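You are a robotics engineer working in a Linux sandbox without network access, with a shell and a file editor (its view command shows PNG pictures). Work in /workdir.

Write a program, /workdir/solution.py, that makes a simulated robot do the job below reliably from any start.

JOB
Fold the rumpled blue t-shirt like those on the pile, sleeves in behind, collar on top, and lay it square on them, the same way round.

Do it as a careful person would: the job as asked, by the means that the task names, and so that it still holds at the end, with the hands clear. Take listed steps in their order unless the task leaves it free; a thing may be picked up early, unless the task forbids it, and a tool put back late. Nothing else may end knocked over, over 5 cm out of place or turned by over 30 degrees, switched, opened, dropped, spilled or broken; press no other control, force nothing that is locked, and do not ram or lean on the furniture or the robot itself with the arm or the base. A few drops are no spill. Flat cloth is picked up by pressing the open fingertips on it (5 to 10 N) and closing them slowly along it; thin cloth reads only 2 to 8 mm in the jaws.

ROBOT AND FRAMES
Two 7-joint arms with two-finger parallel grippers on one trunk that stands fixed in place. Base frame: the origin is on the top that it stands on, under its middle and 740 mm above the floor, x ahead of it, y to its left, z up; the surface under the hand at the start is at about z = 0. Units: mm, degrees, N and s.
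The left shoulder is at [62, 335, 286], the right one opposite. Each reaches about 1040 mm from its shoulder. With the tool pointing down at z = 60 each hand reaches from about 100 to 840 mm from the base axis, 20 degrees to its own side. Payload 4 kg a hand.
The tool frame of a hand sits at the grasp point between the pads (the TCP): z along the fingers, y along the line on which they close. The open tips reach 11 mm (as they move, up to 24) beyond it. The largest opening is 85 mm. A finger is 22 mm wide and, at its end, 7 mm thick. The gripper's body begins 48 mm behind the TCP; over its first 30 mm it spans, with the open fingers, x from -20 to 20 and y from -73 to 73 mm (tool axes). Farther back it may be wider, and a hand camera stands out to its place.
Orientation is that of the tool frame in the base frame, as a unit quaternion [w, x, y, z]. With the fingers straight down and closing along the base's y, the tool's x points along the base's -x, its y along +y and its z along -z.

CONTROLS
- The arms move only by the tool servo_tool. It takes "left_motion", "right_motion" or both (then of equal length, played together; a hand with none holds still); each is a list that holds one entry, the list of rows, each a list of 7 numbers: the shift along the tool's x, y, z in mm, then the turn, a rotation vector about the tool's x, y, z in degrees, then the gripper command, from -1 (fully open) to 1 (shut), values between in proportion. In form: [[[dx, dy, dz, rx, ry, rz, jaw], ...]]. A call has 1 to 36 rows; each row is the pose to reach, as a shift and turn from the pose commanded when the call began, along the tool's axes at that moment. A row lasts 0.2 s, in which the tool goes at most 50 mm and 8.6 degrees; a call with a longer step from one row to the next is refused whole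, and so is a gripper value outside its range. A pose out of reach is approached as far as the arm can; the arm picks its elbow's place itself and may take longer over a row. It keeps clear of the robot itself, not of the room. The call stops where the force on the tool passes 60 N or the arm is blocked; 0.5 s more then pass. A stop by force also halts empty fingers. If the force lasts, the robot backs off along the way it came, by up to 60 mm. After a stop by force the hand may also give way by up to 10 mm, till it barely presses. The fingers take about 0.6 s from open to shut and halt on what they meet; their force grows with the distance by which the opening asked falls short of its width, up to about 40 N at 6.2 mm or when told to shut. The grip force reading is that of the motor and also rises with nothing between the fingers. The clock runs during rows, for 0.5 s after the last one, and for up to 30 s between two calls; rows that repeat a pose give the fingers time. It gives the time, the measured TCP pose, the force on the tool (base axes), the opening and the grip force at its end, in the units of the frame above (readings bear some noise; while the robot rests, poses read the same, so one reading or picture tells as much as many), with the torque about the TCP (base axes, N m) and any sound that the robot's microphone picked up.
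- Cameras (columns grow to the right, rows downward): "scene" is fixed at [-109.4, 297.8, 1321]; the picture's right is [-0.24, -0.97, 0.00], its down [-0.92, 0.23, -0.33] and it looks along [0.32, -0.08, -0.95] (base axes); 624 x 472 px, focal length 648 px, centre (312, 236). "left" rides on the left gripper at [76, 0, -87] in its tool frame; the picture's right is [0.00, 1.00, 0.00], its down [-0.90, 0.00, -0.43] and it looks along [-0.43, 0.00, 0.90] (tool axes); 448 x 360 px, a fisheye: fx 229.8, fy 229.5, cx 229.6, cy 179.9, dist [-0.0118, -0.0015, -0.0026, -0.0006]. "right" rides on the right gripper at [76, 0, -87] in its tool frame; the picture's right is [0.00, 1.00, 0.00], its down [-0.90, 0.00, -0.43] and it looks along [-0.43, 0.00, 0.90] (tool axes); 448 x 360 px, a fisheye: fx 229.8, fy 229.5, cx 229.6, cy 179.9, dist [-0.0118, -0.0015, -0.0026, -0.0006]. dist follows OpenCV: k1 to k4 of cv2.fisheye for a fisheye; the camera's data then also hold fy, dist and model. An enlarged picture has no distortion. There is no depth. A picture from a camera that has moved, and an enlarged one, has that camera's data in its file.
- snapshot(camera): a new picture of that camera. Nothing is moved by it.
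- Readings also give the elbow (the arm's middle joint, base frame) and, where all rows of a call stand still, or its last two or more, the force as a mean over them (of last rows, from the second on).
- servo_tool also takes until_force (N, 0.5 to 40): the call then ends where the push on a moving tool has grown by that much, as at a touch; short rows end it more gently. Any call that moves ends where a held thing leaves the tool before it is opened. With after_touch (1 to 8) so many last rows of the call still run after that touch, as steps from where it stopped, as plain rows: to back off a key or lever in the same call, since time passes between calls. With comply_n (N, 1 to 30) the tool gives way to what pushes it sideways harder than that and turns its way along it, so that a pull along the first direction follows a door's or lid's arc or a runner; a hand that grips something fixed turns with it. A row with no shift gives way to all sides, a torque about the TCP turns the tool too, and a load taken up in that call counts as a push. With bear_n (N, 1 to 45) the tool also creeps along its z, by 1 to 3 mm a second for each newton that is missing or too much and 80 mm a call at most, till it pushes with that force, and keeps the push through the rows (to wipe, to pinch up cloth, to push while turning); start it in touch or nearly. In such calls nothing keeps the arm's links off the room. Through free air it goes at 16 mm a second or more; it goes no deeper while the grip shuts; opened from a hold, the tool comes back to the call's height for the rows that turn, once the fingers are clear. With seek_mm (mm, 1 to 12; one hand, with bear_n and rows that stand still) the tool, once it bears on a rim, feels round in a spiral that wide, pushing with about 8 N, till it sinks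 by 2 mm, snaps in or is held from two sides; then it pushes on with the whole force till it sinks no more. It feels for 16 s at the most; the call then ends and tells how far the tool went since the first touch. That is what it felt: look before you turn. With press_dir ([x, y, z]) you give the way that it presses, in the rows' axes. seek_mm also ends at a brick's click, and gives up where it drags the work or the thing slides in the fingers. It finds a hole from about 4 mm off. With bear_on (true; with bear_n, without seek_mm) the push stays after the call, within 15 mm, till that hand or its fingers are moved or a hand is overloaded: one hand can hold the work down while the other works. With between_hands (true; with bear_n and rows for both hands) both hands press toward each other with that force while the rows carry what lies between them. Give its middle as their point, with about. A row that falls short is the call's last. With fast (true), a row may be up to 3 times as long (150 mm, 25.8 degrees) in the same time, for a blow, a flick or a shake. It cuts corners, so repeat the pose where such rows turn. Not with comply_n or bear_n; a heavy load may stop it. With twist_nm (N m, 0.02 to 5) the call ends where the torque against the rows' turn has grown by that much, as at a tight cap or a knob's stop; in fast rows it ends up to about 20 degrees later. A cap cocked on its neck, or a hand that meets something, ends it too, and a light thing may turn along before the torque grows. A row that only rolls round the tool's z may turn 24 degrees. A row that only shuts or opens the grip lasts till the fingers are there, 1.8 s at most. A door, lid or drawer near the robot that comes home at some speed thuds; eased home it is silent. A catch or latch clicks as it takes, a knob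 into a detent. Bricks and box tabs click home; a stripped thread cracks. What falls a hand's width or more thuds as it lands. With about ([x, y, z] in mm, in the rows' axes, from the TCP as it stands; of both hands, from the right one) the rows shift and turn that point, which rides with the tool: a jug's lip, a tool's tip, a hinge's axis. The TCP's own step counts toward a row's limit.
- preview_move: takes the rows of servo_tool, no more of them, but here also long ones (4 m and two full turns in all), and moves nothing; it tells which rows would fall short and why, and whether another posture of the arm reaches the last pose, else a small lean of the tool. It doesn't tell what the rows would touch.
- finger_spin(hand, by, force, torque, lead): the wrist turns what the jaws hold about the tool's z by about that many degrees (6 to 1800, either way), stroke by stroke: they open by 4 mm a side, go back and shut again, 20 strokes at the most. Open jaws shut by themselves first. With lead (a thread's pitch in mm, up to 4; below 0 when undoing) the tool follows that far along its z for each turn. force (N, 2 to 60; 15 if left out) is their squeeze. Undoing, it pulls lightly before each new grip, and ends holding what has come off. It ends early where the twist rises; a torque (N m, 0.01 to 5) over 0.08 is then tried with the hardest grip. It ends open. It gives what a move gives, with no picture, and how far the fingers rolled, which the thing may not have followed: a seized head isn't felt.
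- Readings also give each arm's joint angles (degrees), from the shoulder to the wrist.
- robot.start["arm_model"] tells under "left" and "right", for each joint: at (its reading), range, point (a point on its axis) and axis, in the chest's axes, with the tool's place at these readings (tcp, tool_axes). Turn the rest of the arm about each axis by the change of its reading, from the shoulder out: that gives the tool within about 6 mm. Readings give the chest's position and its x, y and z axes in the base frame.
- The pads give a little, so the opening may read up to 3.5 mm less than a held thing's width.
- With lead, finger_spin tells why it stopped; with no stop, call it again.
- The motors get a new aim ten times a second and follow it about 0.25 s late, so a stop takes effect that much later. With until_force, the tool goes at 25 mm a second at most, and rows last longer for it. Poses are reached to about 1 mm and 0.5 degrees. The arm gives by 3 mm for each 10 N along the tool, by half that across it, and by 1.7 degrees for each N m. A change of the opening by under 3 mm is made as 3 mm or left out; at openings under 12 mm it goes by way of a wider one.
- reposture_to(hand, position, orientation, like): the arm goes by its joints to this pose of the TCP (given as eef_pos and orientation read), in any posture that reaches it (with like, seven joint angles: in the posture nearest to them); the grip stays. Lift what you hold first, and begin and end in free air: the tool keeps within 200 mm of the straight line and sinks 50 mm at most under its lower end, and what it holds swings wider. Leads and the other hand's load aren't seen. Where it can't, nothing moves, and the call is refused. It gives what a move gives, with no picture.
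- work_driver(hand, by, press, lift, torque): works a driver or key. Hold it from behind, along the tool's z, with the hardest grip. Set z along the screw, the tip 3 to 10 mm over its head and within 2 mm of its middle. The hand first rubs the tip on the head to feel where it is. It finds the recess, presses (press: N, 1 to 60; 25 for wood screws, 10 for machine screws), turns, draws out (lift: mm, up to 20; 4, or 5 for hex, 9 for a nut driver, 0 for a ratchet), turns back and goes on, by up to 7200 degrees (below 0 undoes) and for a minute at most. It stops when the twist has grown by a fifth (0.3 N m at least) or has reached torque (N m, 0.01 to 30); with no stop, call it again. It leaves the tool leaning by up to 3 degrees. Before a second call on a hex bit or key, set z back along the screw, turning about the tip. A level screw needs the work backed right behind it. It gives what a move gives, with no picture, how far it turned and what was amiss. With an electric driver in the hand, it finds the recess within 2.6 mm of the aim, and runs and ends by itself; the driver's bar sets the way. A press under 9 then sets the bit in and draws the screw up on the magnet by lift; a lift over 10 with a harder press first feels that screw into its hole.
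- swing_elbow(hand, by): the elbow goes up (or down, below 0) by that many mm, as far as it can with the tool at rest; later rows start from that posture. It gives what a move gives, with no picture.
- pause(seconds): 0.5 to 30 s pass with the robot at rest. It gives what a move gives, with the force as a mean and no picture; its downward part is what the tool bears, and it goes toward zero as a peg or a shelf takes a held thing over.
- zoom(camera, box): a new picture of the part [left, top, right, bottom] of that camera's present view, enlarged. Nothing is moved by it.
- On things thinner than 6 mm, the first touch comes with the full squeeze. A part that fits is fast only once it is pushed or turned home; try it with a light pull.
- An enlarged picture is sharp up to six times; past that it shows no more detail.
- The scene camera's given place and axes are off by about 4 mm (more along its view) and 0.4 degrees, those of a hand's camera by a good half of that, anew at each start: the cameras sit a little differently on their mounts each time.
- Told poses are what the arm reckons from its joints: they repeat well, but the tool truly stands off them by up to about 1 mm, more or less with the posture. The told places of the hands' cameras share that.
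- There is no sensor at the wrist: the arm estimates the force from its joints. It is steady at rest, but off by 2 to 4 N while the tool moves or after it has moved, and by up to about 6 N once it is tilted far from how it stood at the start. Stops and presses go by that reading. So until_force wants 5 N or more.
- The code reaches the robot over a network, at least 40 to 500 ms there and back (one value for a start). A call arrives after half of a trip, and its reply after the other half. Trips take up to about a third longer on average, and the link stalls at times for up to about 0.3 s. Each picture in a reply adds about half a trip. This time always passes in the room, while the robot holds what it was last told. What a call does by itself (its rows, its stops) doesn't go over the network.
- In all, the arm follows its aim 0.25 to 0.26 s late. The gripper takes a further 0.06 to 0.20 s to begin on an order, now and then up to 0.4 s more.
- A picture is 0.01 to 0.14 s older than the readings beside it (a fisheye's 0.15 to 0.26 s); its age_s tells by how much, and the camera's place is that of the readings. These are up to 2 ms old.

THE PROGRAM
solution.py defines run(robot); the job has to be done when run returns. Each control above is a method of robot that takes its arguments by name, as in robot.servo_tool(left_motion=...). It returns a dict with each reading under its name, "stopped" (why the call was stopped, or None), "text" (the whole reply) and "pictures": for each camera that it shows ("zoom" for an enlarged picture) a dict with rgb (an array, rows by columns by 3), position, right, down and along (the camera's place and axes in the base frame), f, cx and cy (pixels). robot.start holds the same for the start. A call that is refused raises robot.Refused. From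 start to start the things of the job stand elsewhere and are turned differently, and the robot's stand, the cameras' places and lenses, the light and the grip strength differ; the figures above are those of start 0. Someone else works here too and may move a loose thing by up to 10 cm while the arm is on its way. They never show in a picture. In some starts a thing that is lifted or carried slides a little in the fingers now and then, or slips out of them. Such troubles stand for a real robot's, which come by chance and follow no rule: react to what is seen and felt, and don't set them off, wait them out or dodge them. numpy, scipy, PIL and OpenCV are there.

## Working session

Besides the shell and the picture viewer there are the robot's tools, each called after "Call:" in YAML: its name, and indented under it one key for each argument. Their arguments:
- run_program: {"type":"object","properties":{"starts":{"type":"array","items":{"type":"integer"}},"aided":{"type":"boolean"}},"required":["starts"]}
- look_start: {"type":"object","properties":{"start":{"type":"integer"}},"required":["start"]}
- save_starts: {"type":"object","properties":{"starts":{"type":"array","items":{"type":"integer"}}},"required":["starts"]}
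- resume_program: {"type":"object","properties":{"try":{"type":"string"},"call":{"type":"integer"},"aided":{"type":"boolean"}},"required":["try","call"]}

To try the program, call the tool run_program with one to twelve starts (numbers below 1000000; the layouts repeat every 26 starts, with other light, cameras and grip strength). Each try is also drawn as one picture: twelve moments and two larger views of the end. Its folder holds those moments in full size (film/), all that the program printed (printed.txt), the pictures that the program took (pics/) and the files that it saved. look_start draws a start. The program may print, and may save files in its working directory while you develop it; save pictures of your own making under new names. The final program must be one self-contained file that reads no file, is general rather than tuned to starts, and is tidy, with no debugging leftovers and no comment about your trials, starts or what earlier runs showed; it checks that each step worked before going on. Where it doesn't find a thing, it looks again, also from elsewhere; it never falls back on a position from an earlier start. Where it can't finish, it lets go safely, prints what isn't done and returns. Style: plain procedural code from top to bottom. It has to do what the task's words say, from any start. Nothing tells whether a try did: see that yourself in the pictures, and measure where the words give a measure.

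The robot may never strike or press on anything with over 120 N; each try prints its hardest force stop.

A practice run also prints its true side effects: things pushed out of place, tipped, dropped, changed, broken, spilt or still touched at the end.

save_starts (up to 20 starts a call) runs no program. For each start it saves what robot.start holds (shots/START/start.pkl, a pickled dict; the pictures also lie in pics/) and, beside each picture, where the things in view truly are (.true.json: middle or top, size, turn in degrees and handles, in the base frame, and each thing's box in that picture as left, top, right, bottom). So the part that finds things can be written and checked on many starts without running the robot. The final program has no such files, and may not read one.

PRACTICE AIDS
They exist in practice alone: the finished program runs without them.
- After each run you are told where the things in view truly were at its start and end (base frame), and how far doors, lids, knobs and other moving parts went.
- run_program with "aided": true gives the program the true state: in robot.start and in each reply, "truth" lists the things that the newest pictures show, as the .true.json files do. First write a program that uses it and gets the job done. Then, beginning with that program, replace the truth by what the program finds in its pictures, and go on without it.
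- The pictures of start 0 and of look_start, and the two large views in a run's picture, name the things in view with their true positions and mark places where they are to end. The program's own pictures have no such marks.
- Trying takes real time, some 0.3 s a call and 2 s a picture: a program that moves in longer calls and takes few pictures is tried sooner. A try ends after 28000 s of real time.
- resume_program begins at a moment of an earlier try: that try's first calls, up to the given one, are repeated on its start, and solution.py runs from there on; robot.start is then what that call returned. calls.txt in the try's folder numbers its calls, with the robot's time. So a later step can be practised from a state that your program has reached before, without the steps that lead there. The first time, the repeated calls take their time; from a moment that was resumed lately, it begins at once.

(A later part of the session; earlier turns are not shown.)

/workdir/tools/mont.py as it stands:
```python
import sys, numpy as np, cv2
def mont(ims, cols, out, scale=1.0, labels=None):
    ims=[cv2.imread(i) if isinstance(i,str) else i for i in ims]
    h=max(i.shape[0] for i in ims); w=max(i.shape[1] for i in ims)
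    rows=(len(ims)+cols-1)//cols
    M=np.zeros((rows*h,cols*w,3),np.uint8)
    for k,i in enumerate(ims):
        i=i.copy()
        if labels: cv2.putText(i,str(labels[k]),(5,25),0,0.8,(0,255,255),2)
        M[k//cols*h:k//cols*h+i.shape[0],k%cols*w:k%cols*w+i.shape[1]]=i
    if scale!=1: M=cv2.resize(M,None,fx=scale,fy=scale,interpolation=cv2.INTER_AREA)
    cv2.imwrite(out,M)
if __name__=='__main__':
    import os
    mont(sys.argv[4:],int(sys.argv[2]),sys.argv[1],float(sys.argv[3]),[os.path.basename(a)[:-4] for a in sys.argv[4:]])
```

```bash
cd /workdir; cat tools/layouts.json | head -c 3500; echo; cat tools/looks.py tools/lay.py tools/plans.py tools/seq.py tools/fin.py; ls runs | head -100 | tr '\n' ' '
```

```text
{"0": {"c": [130.10764773832474, -22.627416997969533], "a": 45, "heap": [232.0, 141.0], "pile": null}, "1": {"c": [295.57063453597686, -151.32085117392114], "a": -45, "heap": [164.0, -104.0], "pile": [[498.0, -450.0], -28.0]}, "2": {"c": [292.0, -182.00000000000003], "a": 90, "heap": [332.0, -387.0], "pile": [[383.0, 169.0], 104.0]}, "3": {"c": [65.05382386916237, -28.284271247461902], "a": 45, "heap": [169.0, 120.0], "pile": null}, "4": {"c": [292.0, -174.00000000000003], "a": 90, "heap": [402.0, -306.0], "pile": [[377.0, 154.0], 95.0]}, "5": {"c": [198.0, -216.0], "a": 90, "heap": [205.0, -102.0], "pile": null}, "6": {"c": [227.68838354206832, -154.14927829866733], "a": -45, "heap": [136.0, -112.0], "pile": [[441.0, -369.0], -33.0]}, "7": {"c": [298.3990616607231, -154.14927829866735], "a": -45, "heap": [191.0, -79.0], "pile": [[493.0, -412.0], -56.0]}, "8": {"c": [299.8132752230961, -158.39191898578662], "a": -45, "heap": [213.0, -97.0], "pile": [[462.0, -513.0], -43.0]}, "9": {"c": [56.568542494923804, -16.97056274847715], "a": 45, "heap": [172.0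, 158.0], "pile": null}, "10": {"c": [289.99999999999994, -560.0], "a": 90, "heap": [349.0, -368.0], "pile": [[379.0, 175.0], 98.0]}, "11": {"c": [265.87214972614186, -107.4802307403552], "a": -45, "heap": [146.0, -102.0], "pile": [[471.0, -412.0], -55.0]}, "12": {"c": [299.8132752230962, -152.73506473629425], "a": -45, "heap": [211.0, -77.0], "pile": [[506.0, -375.0], -50.0]}, "13": {"c": [263.0437226013957, -115.96551211459378], "a": -45, "heap": [140.0, -100.0], "pile": [[506.0, -367.0], -51.0]}, "14": {"c": [56.5685424949238, -22.627416997969522], "a": 45, "heap": [203.0, 139.0], "pile": null}, "15": {"c": [250.0, -224.00000000000003], "a": 90, "heap": [163.0, -62.0], "pile": [[244.0, -606.0], -86.0]}, "16": {"c": [298.3990616607231, -154.14927829866735], "a": -45, "heap": [122.0, -142.0], "pile": [[502.0, -415.0], -45.0]}, "17": {"c": [288.0, -184.00000000000003], "a": 90, "heap": [392.0, -363.0], "pile": [[370.0, 181.0], 101.0]}, "18": {"c": [296.98484809834997, -152.73506473629425], "a": -45, "heap": [192.0, -131.0], "pile": [[467.0, -438.0], -28.0]}, "19": {"c": [295.57063453597686, -151.32085117392114], "a": -45, "heap": [183.0, -101.0], "pile": [[499.0, -373.0], -56.0]}, "20": {"c": [223.445742854949, -164.048773235279], "a": -45, "heap": [132.0, -112.0], "pile": [[467.0, -420.0], -31.0]}, "21": {"c": [48.083261120685236, -56.5685424949238], "a": -45, "heap": [257.0, -150.0], "pile": null}, "22": {"c": [298.3990616607231, -151.32085117392114], "a": -45, "heap": [157.0, -18.0], "pile": [[467.0, -388.0], -23.0]}, "23": {"c": [200.0, -222.0], "a": 90, "heap": [174.0, -49.0], "pile": null}, "24": {"c": [50.91168824543143, -59.39696961966999], "a": -45, "heap": [271.0, -133.0], "pile": null}, "25": {"c": [302.64170234784234, -144.24978336205567], "a": -45, "heap": [170.0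, -145.0], "pile": [[476.0, -463.0], -36.0]}}
# plan views of the pictures on which a yoke search was made: looks.py RUN which starts...
import sys; sys.path[:0]=['/workdir/tools']
from real import *
import re
def snaps(d):
    # (file, following log lines) for each hand picture
    L=open(d+'/log.txt').read().split('\n'); fs={c:sorted(glob.glob(d+f'/pics/*_{c}.png'))[1:] for c in('left','right','scene')}; k={c:0 for c in fs}; out=[]
    for j,l in enumerate(L):
        m=re.match(r'\s+\d+ snap (\w+)',l)
        if m:
            c=m.group(1); nxt=[x for x in L[j+1:j+3] if not x.startswith(' ')]
            if k[c]<len(fs[c]): out.append((fs[c][k[c]],c,nxt[0] if nxt else ''))
            k[c]+=1
    return out
def draw(f,i,half=200,z=5,c=None):
    setup(i); p=load(f); v=S.find_shirt(S.plan_view(p)); im=planrgb(p,z)
    for b in (0,60+330j,60-330j): line(im,b+45*S.turn(np.arange(0,360,20)),(255,255,0),True)
    return crop(im,c if c is not None else S.PLAN[v['shirt']].mean() if v['shirt'].any() else 300-200j,half)
if __name__=='__main__':
    ims=[];lab=[]
    for i in sys.argv[3:]:
        ys=[s for s in snaps(f'/workdir/runs/{sys.argv[1]}_start{i}') if s[2].startswith('yoke') and s[1]!='scene']
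        for k in map(int,sys.argv[2].split(',')):
            if k<len(ys): ims.append(draw(ys[k][0],int(i))); lab.append(f'{i}.{k}')
    mont(ims,4 if len(ims)<=12 else 6,'/workdir/view/a.png',1.0 if len(ims)<=12 else 0.75,lab)
import sys,os; sys.path[:0]=['/workdir/tools','/workdir']
import numpy as np,cv2,solution as S
from mock import LAY
from mont import mont
def px(z): z=np.atleast_1d(z); return np.int32(np.c_[(650-z.imag)/4,(850-z.real)/4])
def poly(im,z,col,closed=True): cv2.polylines(im,[px(np.array(z))],closed,col,1,cv2.LINE_AA)
def base(i):
    L=LAY[str(i)]; d=S.turn(L['pile'][1]+90); S.world.update(pile=(complex(*L['pile'][0])+186*d,d),table=((complex(*L['c']),S.turn(L['a'])),600,350))
    S.rig.update(base={'left':60+330j,'right':60-330j},state={'left':S.aim(300+100j,300,0,0,0j),'right':S.aim(300-200j,300,0,0,0j)})
    im=np.full((360,400,3),255,np.uint8)
    for b in (60+330j,60-330j):
        for r in (260,730): poly(im,b+r*S.turn(np.arange(0,360,5)),(215,215,215))
    poly(im,S.place(S.world['table'][0],np.array([600+350j,600-350j,-600-350j,-600+350j])),(0,0,0))
    poly(im,S.place(S.world['pile'],np.r_[S.top_edge(np.linspace(-143,143,20)),-372+143j,-372-143j]),(150,0,0))
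    for b in(0,-80,60+330j,60-330j): cv2.circle(im,px(b)[0].tolist(),12,(0,0,0),1)
    return im
if __name__=='__main__':
    mont([base(i) for i in sys.argv[1:]],4,'/workdir/view/a.png',1,sys.argv[1:])
import sys,os; sys.path[:0]=['/workdir/tools','/workdir']
from lay import *
import time
os.chdir('/tmp'); open('log.txt','w')
shirt=np.r_[S.top_edge(np.linspace(-204,204,30)),-189+349j,-289+292j,-279+242j,-660+245j,-660-245j,-279-242j,-289-292j,-189-349j]
dbl=np.where(shirt.real<-364,-364+1j*shirt.imag,shirt)
def arrows(im,f,g,a,b,col):
    for h in g: cv2.arrowedLine(im,px(S.place(f,g[h]+a))[0].tolist(),px(S.place(f,g[h]+b))[0].tolist(),(255,0,255) if h=='left' else (0,170,170),1,tipLength=.05)
ims=[];lab=[]
for i in sys.argv[1:]:
    t=time.time(); im=base(i); S.weigh_hands()
    r={h:S.plan_spread(350,h) for h in S.HANDS}; h=min(r,key=lambda h:r[h][0]); c,f,sd=r[h]
    sh=np.array([379j,-110+344j,-239+280j,-330+166j,-363+24j,-353-168j,-240-186j,-216-140j,-379j])
    poly(im,S.place(f,sh if sd*S.OUTWARD[h]>0 else sh.conj()),(0,0,255)); arrows(im,f,S.apart(350*sd),-S.SPREAD_RUN,0,0)
    ims.append(im); lab.append(f"{i} {h[0]} {r['left'][0]:.0f} {r['right'][0]:.0f}")
    for sg in (1,-1):
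        im=base(i); g={'left':-80+210j*sg,'right':-80-210j*sg}; f,c=S.plan_flat(g); poly(im,S.place(f,shirt),(0,0,255)); arrows(im,f,g,-S.FLAT_RUN,0,0); ims.append(im); lab.append(f'{c:.0f}')
    for sg in (1,-1):
        im=base(i); g={'left':222j*sg,'right':-222j*sg}; f,c=S.plan_doubled(g); poly(im,S.place(f,dbl),(0,0,255)); arrows(im,f,g,110,-339,0); o=S.side_options(f); k=min(o,key=o.get)
        for hh,p in S.side_grips(*k).items():
            for ff in (f,S.world['pile']): cv2.circle(im,px(S.place(ff,p))[0].tolist(),4,(255,0,255) if hh=='left' else (0,170,170),-1)
        ims.append(im); lab.append(f'{c:.0f} {o[k]:.0f}')
    print(i,round(time.time()-t,1))
mont(ims,5,'/workdir/view/a.png',0.95,lab)
# seq.py RUN starts... : plan views of every look at the shirt, one row a start
import sys; sys.path[:0]=['/workdir/tools']
from looks import *
def looks(d):
    L=open(d+'/log.txt').read().split('\n'); fs={c:sorted(glob.glob(d+f'/pics/*_{c}.png'))[1:] for c in('left','right','scene')}; k={c:0 for c in fs}; out=[]; last=None
    for j,l in enumerate(L):
        m=re.match(r'\s+(\d+) snap (\w+)',l)
        if not m: continue
        c=m.group(2); f=fs[c][k[c]] if k[c]<len(fs[c]) else None; k[c]+=1
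        if c!='scene': last=(f,int(m.group(1)))
        elif last and last[1]==int(m.group(1))-1:
            what=next((x for x in L[j+1:] if re.match('heap|corner|lay flat|length fold|side fold|final|Trace',x)),'end')
            out.append((last[0],what.split()[0],last[1]))
    return out
if __name__=='__main__':
    rows=[]
    for i in sys.argv[2:]:
        rows.append([(draw(f,int(i),200,55 if w=='final' else 5,S.pile_box()[0][0] if 0 else (complex(*LAY[str(int(i)%26)]['pile'][0]) if w=='final' else None)),f'{i}.{n} {w}') for f,w,n in looks(f'/workdir/runs/{sys.argv[1]}_start{i}')[1:] if f])
    n=max(map(len,rows)); z=np.zeros((400,400,3),np.uint8)
    flat=[x for r in rows for x in r+[(z,'')]*(n-len(r))]
    mont([x[0] for x in flat],n,'/workdir/view/a.png',min(1,1900/400/n),[x[1] for x in flat])
# fin.py RUN starts... : the doubled shirt in its own frame and the packet in the pile's frame, 1 px = 1 mm
import sys; sys.path[:0]=['/workdir/tools']
from seq import *
def framed(p,frame,z,half=300,top=110,bot=490):
    P=S.place(frame,(top-np.arange(top+bot))[:,None]+1j*(half-np.arange(2*half)))
    c,r,seen=S.pixels(p,P,z); im=cv2.remap(np.ascontiguousarray(p['rgb'][...,::-1]),c,r,cv2.INTER_CUBIC)
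    im=np.clip(im*1.35,0,255).astype(np.uint8); im[~seen]//=2
    q=lambda a:(int(half-a.imag),int(top-a.real))
    o=np.r_[S.top_edge(np.linspace(-143,143,41)),-364+143j,-364-143j]
    for a in np.r_[o,np.arange(-364,-30,12)+143j,np.arange(-364,-30,12)-143j,-364+1j*np.arange(-143,143,12)]: cv2.circle(im,q(a),1,(0,255,255),-1)
    return im
def frames(d,key):
    return [(complex(int(m[1]),int(m[2])),S.turn(float(m[3]))) for m in re.finditer(key+r' \[(-?\d+),(-?\d+)\]@(-?[\d.]+)',open(d+'/log.txt').read())]
if __name__=='__main__':
    ims=[];lab=[]
    for i in sys.argv[2:]:
        d=f'/workdir/runs/{sys.argv[1]}_start{i}'; Ls=looks(d); F={'length':frames(d,'length fold'),'side':frames(d,'side fold')}; pl=frames(d,'\npile')[-1]
        for w in('length','side','final'):
            f=[x for x in Ls if x[1]==w]
            if not f: ims.append(np.zeros((600,600,3),np.uint8)); lab.append(''); continue
            ims.append(framed(load(f[-1][0]),F[w][-1] if w in F else (pl[0]+182*pl[1],pl[1]),60 if w=='final' else 6)); lab.append(f'{i} {w}')
    mont(ims,3 if len(ims)<=9 else 6,'/workdir/view/a.png',1 if len(ims)<=9 else 0.55,lab)
002_start1 004_start4 005_start10 005_start17 005_start2 005_start4 007_start10 007_start17 007_start2 007_start28 007_start30 007_start36 007_start4 007_start43 007_start54 007_start56 007_start62 007_start69 008_start1 008_start10 008_start11 008_start12 008_start13 008_start17 008_start2 008_start22 008_start25 008_start4 008_start7 008_start8 009_start1 009_start11 009_start12 009_start13 009_start16 009_start17 009_start18 009_start2 009_start25 009_start4 009_start7 009_start8 010_start0 010_start14 010_start15 010_start21 010_start23 010_start24 010_start3 010_start5 010_start9 011_start1 011_start10 011_start12 011_start13 011_start16 011_start17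 011_start18 011_start2 011_start20 011_start6 011_start7 011_start8 012_start0 012_start14 012_start21 012_start24 012_start3 012_start4 012_start9 
```

View /workdir/view/a.png

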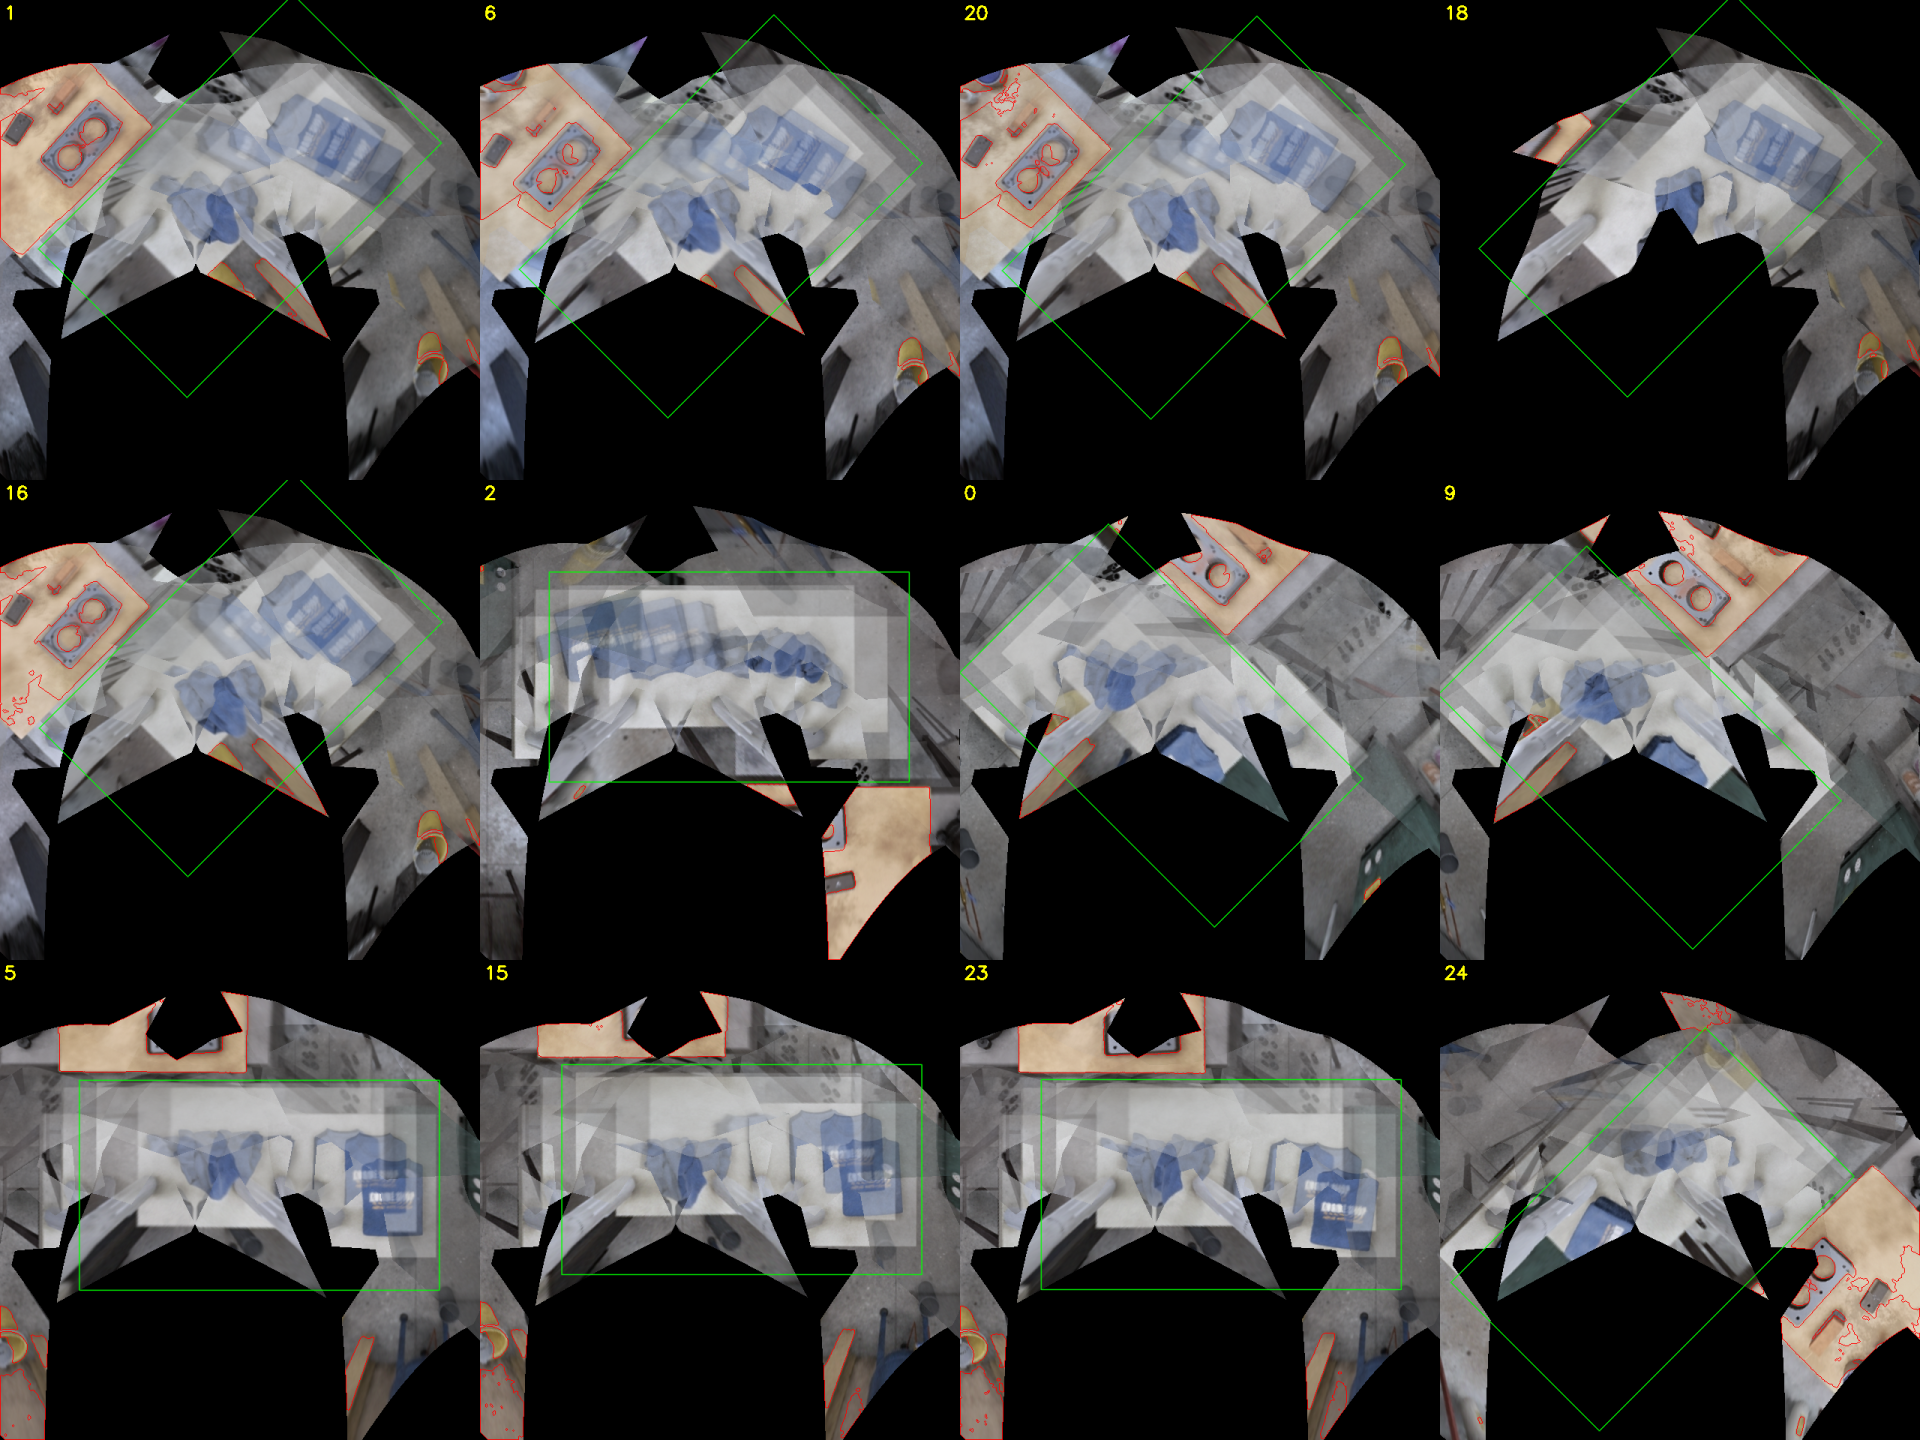

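```bash
cd /workdir; cat tools/real.py tools/prints.py tools/prints2.py; head -c 600 tools/prints.json; echo; grep -n "OFF\|TROUBLE" runs/011_start*/log.txt | cut -c1-220 | head -30; cat exp/e12.py | tail -60
```

```text
# run the program's perception on saved pictures
import sys,json,glob,os,numpy as np,cv2
sys.path[:0]=['/workdir/tools','/workdir']
import solution as S
from mont import mont
LAY=json.load(open('/workdir/tools/layouts.json')); LAY['10']['c']=[290,-180]
for i,p in json.load(open('/workdir/tools/piles.json')).items(): LAY[i]['pile']=p
OUT=[]
S.log=lambda *a: OUT.append(' '.join(map(str,a)))
def load(f):
    p=json.load(open(f[:-4]+'.json')); p={k:(np.array(v) if isinstance(v,list) else v) for k,v in p.items()}
    p['rgb']=cv2.imread(f)[:,:,::-1].copy(); return p
def setup(i):
    L=LAY[str(i%26)]; S.world.clear(); S.rig['dazzled']=dict(left=0,right=0); S.rig['base']={'left':60+330j,'right':60-330j}
    S.world['table']=((complex(*L['c']),S.turn(L['a'])),600,350); S.world['on_table']=S.inside(S.world['table'],S.PLAN)>0
    if L['pile']:
        d=S.turn(L['pile'][1]+90); S.world['pile']=(complex(*L['pile'][0])+186*d,d)
def planrgb(p,z=5):
    c,r,seen=S.pixels(p,S.PLAN,z); im=cv2.remap(p['rgb'],c,r,cv2.INTER_LINEAR)[:,:,::-1].copy(); im[~seen]//=3; return im
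def px(pts):
    q=(np.asarray(pts)-S.CORNER)/S.CELL; return np.int32(np.stack([q.imag,q.real],-1)*16)
def line(im,pts,col,closed=False): cv2.polylines(im,[px(pts)],closed,col,1,cv2.LINE_AA,4)
def crop(im,c,h=170):
    q=(c-S.CORNER)/S.CELL; return cv2.getRectSubPix(im,(2*h,2*h),(q.imag,q.real))[::-1,::-1].copy()
def outline(im,m,col):
    cs,_=cv2.findContours(m.astype(np.uint8),cv2.RETR_LIST,cv2.CHAIN_APPROX_NONE); cv2.drawContours(im,cs,-1,col,1)
if __name__=='__main__':
    ims=[];lab=[]
    for f in sys.argv[1:]:
        i=int(f.split('start')[1].split('/')[0]); setup(i); p=load(f); v=S.find_shirt(S.plan_view(p)); im=planrgb(p); OUT.clear()
        outline(im,v['shirt'],(0,255,0)); outline(im,v['print'],(0,0,255))
        ok=S.find_yoke(v)[0]; fr,ed=S.V['last']
        for e in ed: line(im,e,(0,255,255))
        print(i,OUT,ok is not None,fr and S.face_up(v,fr),fr and S.lengths(v,fr))
        ims.append(crop(im,S.PLAN[v['shirt']].mean())); lab.append(i)
    mont([cv2.resize(i,None,fx=1,fy=1,interpolation=cv2.INTER_CUBIC) for i in ims],4,'/workdir/view/a.png',1.0,lab)
import sys; sys.path[:0]=['/workdir/tools']
from looks import *
fs=[]
for d in sorted(glob.glob('/workdir/runs/007_start*'))+sorted(glob.glob('/workdir/runs/008_start*')):
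    i=int(d.split('start')[1])
    for f in sorted(glob.glob(d+'/pics/*_left.png')+glob.glob(d+'/pics/*_right.png')):
        setup(i); p=load(f)
        if p['along'][2]>-0.8: continue
        try: v=S.find_shirt(S.plan_view(p))
        except Exception as e: continue
        n=(v['print']&v['shirt']).sum()
        if n>650: fs.append((f,i,n))
print(fs)
json.dump([(f,i) for f,i,n in fs],open('/workdir/tools/prints.json','w'))
import sys; sys.path[:0]=['/workdir/tools']
from looks import *
ims=[];lab=[]
for f,i in json.load(open('/workdir/tools/prints.json')):
    setup(i); p=load(f); v=S.find_shirt(S.plan_view(p)); OUT.clear()
    y,_=S.find_yoke(v); fr=S.find_print(v,v["shirt"])
    print(i,[o for o in OUT if o.startswith('print')], y and fr and (S.ri(S.local(y,fr[0])),round(S.bearing(fr[1]/y[1]),1)), 'yoke' if y else '', 'print' if fr else '')
    c=S.PLAN[v['print']&v['shirt']].mean(); w=(y or fr or (0,1))[1]
    g=c+w*(-np.arange(-70,70,.7)[:,None]+1j*np.arange(-140,140,.7)*-1)
    cc,r,_=S.pixels(p,g,5); im=cv2.remap(p['rgb'],cc,r,cv2.INTER_CUBIC)[:,:,::-1].copy()
    m=cv2.cvtColor((S.sample(S.V['white'],g)*255).astype(np.uint8),cv2.COLOR_GRAY2BGR) if 'white' in S.V else im
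    ims.append(np.vstack([im,m])); lab.append(i)
mont(ims,4,'/workdir/view/a.png',1,lab)
[["/workdir/runs/007_start2/pics/038_right.png", 2], ["/workdir/runs/007_start28/pics/040_right.png", 28], ["/workdir/runs/007_start30/pics/039_right.png", 30], ["/workdir/runs/007_start36/pics/040_right.png", 36], ["/workdir/runs/007_start4/pics/040_right.png", 4], ["/workdir/runs/007_start43/pics/032_right.png", 43], ["/workdir/runs/007_start54/pics/037_right.png", 54], ["/workdir/runs/007_start69/pics/038_right.png", 69], ["/workdir/runs/008_start17/pics/043_right.png", 17], ["/workdir/runs/008_start17/pics/052_left.png", 17], ["/workdir/runs/008_start22/pics/038_left.png", 22], ["/workdir/
runs/011_start1/log.txt:31:   OFF left [3,-2,1] 0.5 []
runs/011_start1/log.txt:42:   OFF right [3,3,-5] 0.6 []
runs/011_start1/log.txt:44:   OFF left [16,-30,0] 1.7 ["stopped in row 16 (right hand): the force on the tool changed by as much as was asked; the commanded pose now lies on the row's line, as far along as the tool got"]
runs/011_start1/log.txt:45:   OFF right [-16,29,1] 2.2 ["stopped in row 16 (right hand): the force on the tool changed by as much as was asked; the commanded pose now lies on the row's line, as far along as the tool got"
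runs/011_start1/log.txt:50:   OFF left [-3,3,2] 0.8 []
runs/011_start1/log.txt:61:   OFF left [3,-2,-4] 0.6 []
runs/011_start1/log.txt:62:   OFF right [-1,-1,-4] 0.1 []
runs/011_start1/log.txt:64:   OFF left [6,-2,0] 0.2 ["stopped in row 8 (right hand): the force on the tool changed by as much as was asked; the commanded pose now lies on the row's line, as far along as the tool got"]
runs/011_start1/log.txt:65:   OFF right [-6,4,0] 0.8 ["stopped in row 8 (right hand): the force on the tool changed by as much as was asked; the commanded pose now lies on the row's line, as far along as the tool got"]
runs/011_start1/log.txt:81:   OFF right [6,-1,-1] 0.9 []
runs/011_start1/log.txt:84:   OFF left [3,1,-5] 0.6 []
runs/011_start1/log.txt:85:   OFF right [-1,0,-5] 0.4 []
runs/011_start10/log.txt:33:   OFF left [0,-1,-4] 0.4 []
runs/011_start10/log.txt:42:   OFF left [13,-30,-1] 1.1 ["stopped in row 15 (right hand): the force on the tool changed by as much as was asked; the commanded pose now lies on the row's line, as far along as the tool got
runs/011_start10/log.txt:43:   OFF right [-14,32,1] 2.9 ["stopped in row 15 (right hand): the force on the tool changed by as much as was asked; the commanded pose now lies on the row's line, as far along as the tool got
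runs/011_start10/log.txt:55:   OFF right [3,-6,-3] 0.7 []
runs/011_start10/log.txt:58:   OFF left [0,0,-5] 0.4 []
runs/011_start10/log.txt:59:   OFF right [-2,0,-4] 0.1 []
runs/011_start10/log.txt:61:   OFF left [9,-7,0] 1.4 ["stopped in row 8 (right hand): the force on the tool changed by as much as was asked; the commanded pose now lies on the row's line, as far along as the tool got"]
runs/011_start10/log.txt:62:   OFF right [-7,8,0] 1.0 ["stopped in row 8 (right hand): the force on the tool changed by as much as was asked; the commanded pose now lies on the row's line, as far along as the tool got"]
runs/011_start10/log.txt:65:   OFF left [-2,-5,-5] 1.3 []
runs/011_start10/log.txt:82:   OFF left [-1,0,-7] 0.4 []
runs/011_start10/log.txt:83:   OFF right [1,0,-5] 0.4 []
runs/011_start10/log.txt:109:   OFF left [1,-3,-4] 0.6 []
runs/011_start10/log.txt:112:   OFF right [0,1,-5] 0.2 []
runs/011_start12/log.txt:37:   OFF left [2,-1,-3] 0.6 []
runs/011_start12/log.txt:45:   OFF right [1,4,-5] 0.6 []
runs/011_start12/log.txt:47:   OFF left [16,-26,1] 1.8 ["stopped in row 16 (left hand): the force on the tool changed by as much as was asked; the commanded pose now lies on the row's line, as far along as the tool got"]
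runs/011_start12/log.txt:48:   OFF right [-16,29,1] 2.6 ["stopped in row 16 (left hand): the force on the tool changed by as much as was asked; the commanded pose now lies on the row's line, as far along as the tool got"
runs/011_start12/log.txt:63:   OFF right [1,-1,-5] 0.5 []


def total(hand, tip, z, lean, yaw):
    out = tip - rig["base"][hand]
    return aim(tip, z, yaw, 20, lean - least_tilt(np.array([abs(out)]), np.array([z]))[0] * out / abs(out))


def swivel(hand):
    p, R = measured(hand); S = np.array([rig["base"][hand].real, rig["base"][hand].imag, 286]); W = p - R.apply([0, 0, 310]); E = np.array(rig["reading"][hand + "_elbow"])
    u = (W - S) / np.linalg.norm(W - S); s = np.cross(u, [0, 0, 1]); s /= np.linalg.norm(s); up = np.cross(s, u)
    m = min(off_line(POST, complex(*a[:2]), complex(*b[:2])) for a, b in ((S, E), (E, W)))
    return f"sw {np.degrees(np.arctan2((E - S) @ s, (E - S) @ up)):.0f} mast {m:.0f} E{ri(E)} W{ri(W)}"


def go(goals, step=45):
    try:
        move(leg(goals, step))
    except RuntimeError as e:
        log("STOP", e)
    log("     ", *[swivel(h) for h in goals], [l[:300] for l in rig["reading"]["text"].split("\n")[:2]] if V.get("text") else "")


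def job():
    k = V["k"]
    if k == "survey":
        survey(); log("PILE", fr(pile_box()[0])); return
    for hand in HANDS: straighten(hand)
    go({"right": aim(rig["base"]["right"] + 450 * turn(-90), 400, -90, 20, 0j)})
    go({"left": total("left", 250 - 150j, 450, 0j, -70)})
    if k == "swing":
        for by in (-40, -40, 40, -80):
            keep(rig["robot"].swing_elbow(hand="left", by=by)); resync("left"); log("   swing", by, swivel("left"), rig["reading"]["text"][:200])
    if k in ("like", "like2"):
        p, R = measured("left"); x, y, z, w = R.as_quat().tolist(); q = list(rig["reading"]["left_joint angles"]); sg = 1 if k == "like" else -1
        q[0] -= 40 * sg; q[2] += 45 * sg
        keep(rig["robot"].reposture_to(hand="left", position=p.tolist(), orientation=[w, x, y, z], like=q)); resync("left"); log("   like", swivel("left"))
    v = -turn(39)
    for tip, z, a in ((100 - 170j, 450, 0), (-50 - 200j, 450, 30), (-130 - 260j, 450, 55), (-200 - 315j, 430, 70), (-250 - 355j, 380, 80), (-300 - 397j, 336, 86), (-180 - 300j, 200, 55), (-68 - 209j, 120, 28)):
        go({"left": total("left", tip, z, a * v * V.get("f", 1), -51)})
    photo("scene")
    go({"left": total("left", 100 - 170j, 300, 0j, -51)})
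```

```bash
cd /workdir; for i in 1 7 13 2; do echo == $i; grep -v "^ " runs/011_start$i/log.txt | cut -c1-200; done
```

```text
== 1
{'tol': 28, 'skew': 7, 'reach1': 110, 'reach': 100, 'cap_again': 2700, 'cap_flat': 3400, 'cap_prep': 2500, 'cap_l1': 3900, 'cap_redo': 2600}
table [304,-156]@45.0 (np.float64(350.0), np.float64(600.0))
pile [500,-448]@61.3 miss 4.4 0.28
weighed left {1: np.float64(26.13912118761361), -1: np.float64(173.73420268171606)} {1: np.float64(306.16982727739924), -1: np.float64(115.49989797179086)}
yoke [61,-158]@-162.2 miss 11.1 next 11.4 filled 0.91 dip 7 chord 100 [[-45,-107],[-58,89]] 0
heap right [174,-99]
trail right [170,70]@-71.0 cost 58
tail top 520 landing 143
tip [165,-99] hang 417
trail left [300,-170]@90.0 cost 58
tail top 790 landing 25
tip [286,-128] hang 772
spread left [278,-224]@-148.5 -1 cost 51
taut 778 from 661, grips 2
yoke [345,98]@80.4 miss 2.3 next 6.2 filled 1.00 dip 18 chord 133 [[-34,-132],[-30,134]] 0
shoulders cost 0
lay flat [345,98]@80.4 down [[547,-22],[157,72]] [[-92,218],[-66,-181]] to [138,-162]@-148.5 cost 115
taut 449 from 398, grips 401
run 480
yoke [627,-45]@2.3 miss 12.6 next 13.2 filled 1.00 dip 0 chord 119 [[-62,-100],[-46,118]] [-343,4]
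print [272,-62]@-140.8 1115 [-22,19] [-93,92] -0.24
expected flat [138,-162]@-148.5 None ('[7,8]', np.float64(7.7))
waist [246,183] cost 0
length fold [136,-173]@-140.8 400 [[587,-92],[345,204]] [[0,223],[0,-159]] to [284,-156]@-119.5 cost 50
taut 418 from 383, grips 382
print [381,-34]@-118.2 1297 [-22,21] [-99,97] -0.24
yoke [295,-184]@-122.8 miss 8.7 next 12.3 filled 1.00 dip 7 chord 113 [[-65,-91],[-32,122]] [-187,-8]
print [381,-34]@-118.2 1297 [-22,21] [-99,97] -0.24
expected opened [284,-156]@-119.5 None ('[22,27]', np.float64(1.3))
Traceback (most recent call last):
TimeoutError: CAP

== 7
{'tol': 28, 'skew': 7, 'reach1': 110, 'reach': 100, 'cap_again': 2700, 'cap_flat': 3400, 'cap_prep': 2500, 'cap_l1': 3900, 'cap_redo': 2600, 'far': 165}
table [304,-148]@45.0 (np.float64(345.0), np.float64(605.0))
pile [495,-410]@33.9 miss 4.1 0.28
weighed left {1: np.float64(22.169958831036343), -1: np.float64(169.79676750999926)} {1: np.float64(332.5200048442593), -1: np.float64(109.0904072451493)}
PILE MOVED
pile [497,-408]@33.9 miss 4.3 0.28
yoke [78,-100]@-179.7 miss 12.4 next 12.8 filled 0.91 dip 5 chord 110 [[-51,-108],[-62,90]] 0
heap right [197,-79]
trail right [274,138]@-85.5 cost 61
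tail top 520 landing 200
tip [218,-83] hang 376
trail left [274,-138]@85.5 cost 56
tail top 790 landing 94
tip [230,-22] hang 722
spread left [286,-256]@-145.5 -1 cost 41
taut 766 from 613, grips 2
yoke [268,25]@76.3 miss 5.7 next 11.7 filled 0.98 dip 29 chord 148 [[-20,-146],[-46,131]] 0
shoulders cost 0
lay flat [268,25]@76.3 down [[489,-80],[101,-22]] [[-92,218],[-60,-167]] to [198,-194]@-139.0 cost 110
taut 448 from 383, grips 387
run 480
yoke [181,-134]@-123.8 miss 11.9 next 12.0 filled 1.00 dip 8 chord 99 [[-40,-112],[2,124]] [-134,113]
print [340,-96]@-137.6 1146 [-20,19] [-103,94] -0.27
expected flat [198,-194]@-139.0 None ('[5,19]', np.float64(1.4))
waist [234,203] cost 0
length fold [207,-211]@-137.6 400 [[649,-102],[384,187]] [[0,217],[0,-175]] to [284,-126]@-118.0 cost 83
taut 425 from 390, grips 392
TROUBLE stopped in row 26 (left hand): the force on the tool passed its limit at 69 N (the readings are from after the stop); the commanded pose is now the measured one
Traceback (most recent call last):
RuntimeError: stopped in row 26 (left hand): the force on the tool passed its limit at 69 N (the readings are from after the stop); the commanded pose is now the measured one

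During handling of the above exception, another exception occurred:

Traceback (most recent call last):
RuntimeError: stopped in row 4 (left hand): the force on the tool passed its limit at 89 N (the readings are from after the stop); the commanded pose is now the measured one

== 13
{'tol': 28, 'skew': 7, 'reach1': 110, 'reach': 100, 'cap_again': 2700, 'cap_flat': 3400, 'cap_prep': 2500, 'cap_l1': 3900, 'cap_redo': 2600, 'hemgrip': 35}
table [262,-113]@45.0 (np.float64(350.0), np.float64(600.0))
pile [505,-366]@39.9 miss 3.6 0.31
weighed left {1: np.float64(99.17367708450062), -1: np.float64(252.28974009633143)} {1: np.float64(438.88204868199216), -1: np.float64(198.9156390551888)}
yoke [175,-204]@-84.2 miss 10.4 next 11.7 filled 0.93 dip 4 chord 99 [[-39,-110],[-32,112]] 0
heap right [151,-103]
trail right [258,126]@-83.0 cost 61
tail top 520 landing 79
tip [178,21] hang 463
trail left [274,-138]@85.5 cost 59
tail top 790 landing 1
tip [250,-118] hang 789
spread left [274,-250]@-149.0 -1 cost 52
taut 804 from 674, grips 2
yoke [430,69]@76.3 miss 2.5 next 8.5 filled 1.00 dip 16 chord 134 [[-40,-130],[-24,136]] 0
shoulders cost 0
lay flat [430,69]@76.3 down [[612,-78],[196,51]] [[-92,218],[-92,-218]] to [212,-198]@-137.0 cost 199
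taut 482 from 436, grips 437
run 480
yoke [219,-127]@-127.1 miss 11.0 next 13.3 filled 1.00 dip 8 chord 106 [[-28,-122],[2,128]] [-133,78]
print [352,-78]@-138.1 1192 [-20,19] [-103,97] -0.26
expected flat [212,-198]@-137.0 None ('[-9,1]', np.float64(-1.1))
waist [235,213] cost 0
length fold [219,-193]@-138.1 349 [[620,-117],[351,182]] [[0,212],[0,-190]] to [276,134]@122.5 cost 229
taut 437 from 402, grips 402
print [346,-11]@121.5 1384 [-28,22] [-111,93] 0.26
yoke [263,149]@118.8 miss 1.9 next 9.0 filled 1.00 dip 18 chord 147 [[-25,-143],[-30,138]] [-190,-3]
yoke [263,149]@118.8 miss 1.9 next 9.0 filled 1.00 dip 18 chord 147 [[-25,-143],[-30,138]] [-190,-3]
print [346,-11]@121.5 1384 [-28,22] [-111,93] 0.26
expected doubled [276,134]@122.5 ('[20,3]', np.float64(-3.7)) None
Traceback (most recent call last):
TimeoutError: CAP

== 2
{'tol': 28, 'skew': 7, 'reach1': 110, 'reach': 100, 'cap_again': 2700, 'cap_flat': 3400, 'cap_prep': 2500, 'cap_l1': 3900, 'cap_redo': 2600, 'far': 185, 'hemgrip': 35}
table [270,-175]@0.0 (np.float64(375.0), np.float64(600.0))
pile [383,173]@-165.8 miss 4.7 0.25
weighed left {1: np.float64(588.958815494377), -1: np.float64(526.9745644635052)} {1: np.float64(407.5245706883695), -1: np.float64(263.4872822317526)}
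yoke [376,-289]@51.6 miss 10.2 next 12.4 filled 0.93 dip 6 chord 98 [[-40,-111],[-36,110]] 0
heap right [326,-381]
trail right [358,-76]@-104.0 cost 85
tail top 520 landing 74
tip [328,-162] hang 467
trail left [442,-278]@138.0 cost 76
tail top 790 landing 14
tip [373,-310] hang 780
spread left [226,-414]@-166.0 -1 cost 71
taut 818 from 670, grips 2
yoke [444,-177]@56.8 miss 2.9 next 9.1 filled 1.00 dip 15 chord 124 [[-36,-126],[-28,131]] 0
shoulders cost 0
lay flat [444,-177]@56.8 down [[572,-368],[220,-121]] [[-92,219],[-92,-219]] to [80,-344]@173.0 cost 263
taut 485 from 430, grips 438
run 500
print [256,-355]@172.1 1058 [-18,18] [-99,93] 0.28
yoke [146,-401]@177.1 miss 12.3 next 13.7 filled 1.00 dip 4 chord 146 [[-6,-147],[-6,147]] [-120,-54]
print [256,-355]@172.1 1058 [-18,18] [-99,93] 0.28
expected flat [80,-344]@173.0 None ('[0,-16]', np.float64(-0.9))
waist [242,206] cost 0
length fold [82,-328]@172.1 349 [[398,-593],[452,-194]] [[0,219],[0,-183]] to [324,-30]@115.0 cost 515
taut 441 from 409, grips 402
PILE MOVED
pile [384,167]@-166.3 miss 3.7 0.24
print [379,-180]@114.8 1171 [-19,19] [-103,98] 0.26
yoke [305,-24]@110.3 miss 10.2 next 11.6 filled 1.00 dip 7 chord 108 [[-11,-128],[-37,118]] [-183,-22]
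print [379,-180]@114.8 1171 [-19,19] [-103,98] 0.26
expected doubled [324,-30]@115.0 None ('[16,10]', np.float64(-0.2))
ends [363,362,361,360,359,358,357,356,355,354,353,355,354,356,357,357,356,357,358,358]
lengths 358 skew -0.8 [241,238]
pile [385,170]@-165.7 miss 4.1 0.24
side fold [308,-19]@114.4 -1 left cost 97 [[484,-46],[583,-264]] to [216,127]@-165.7 [[273,295],[505,354]]
taut 246 from 236, grips 239
print [401,159]@-164.4 1146 [-20,18] [-105,96] -0.25
final ('[-19,14]', np.float64(1.3))
Traceback (most recent call last):
TimeoutError: CAP
```

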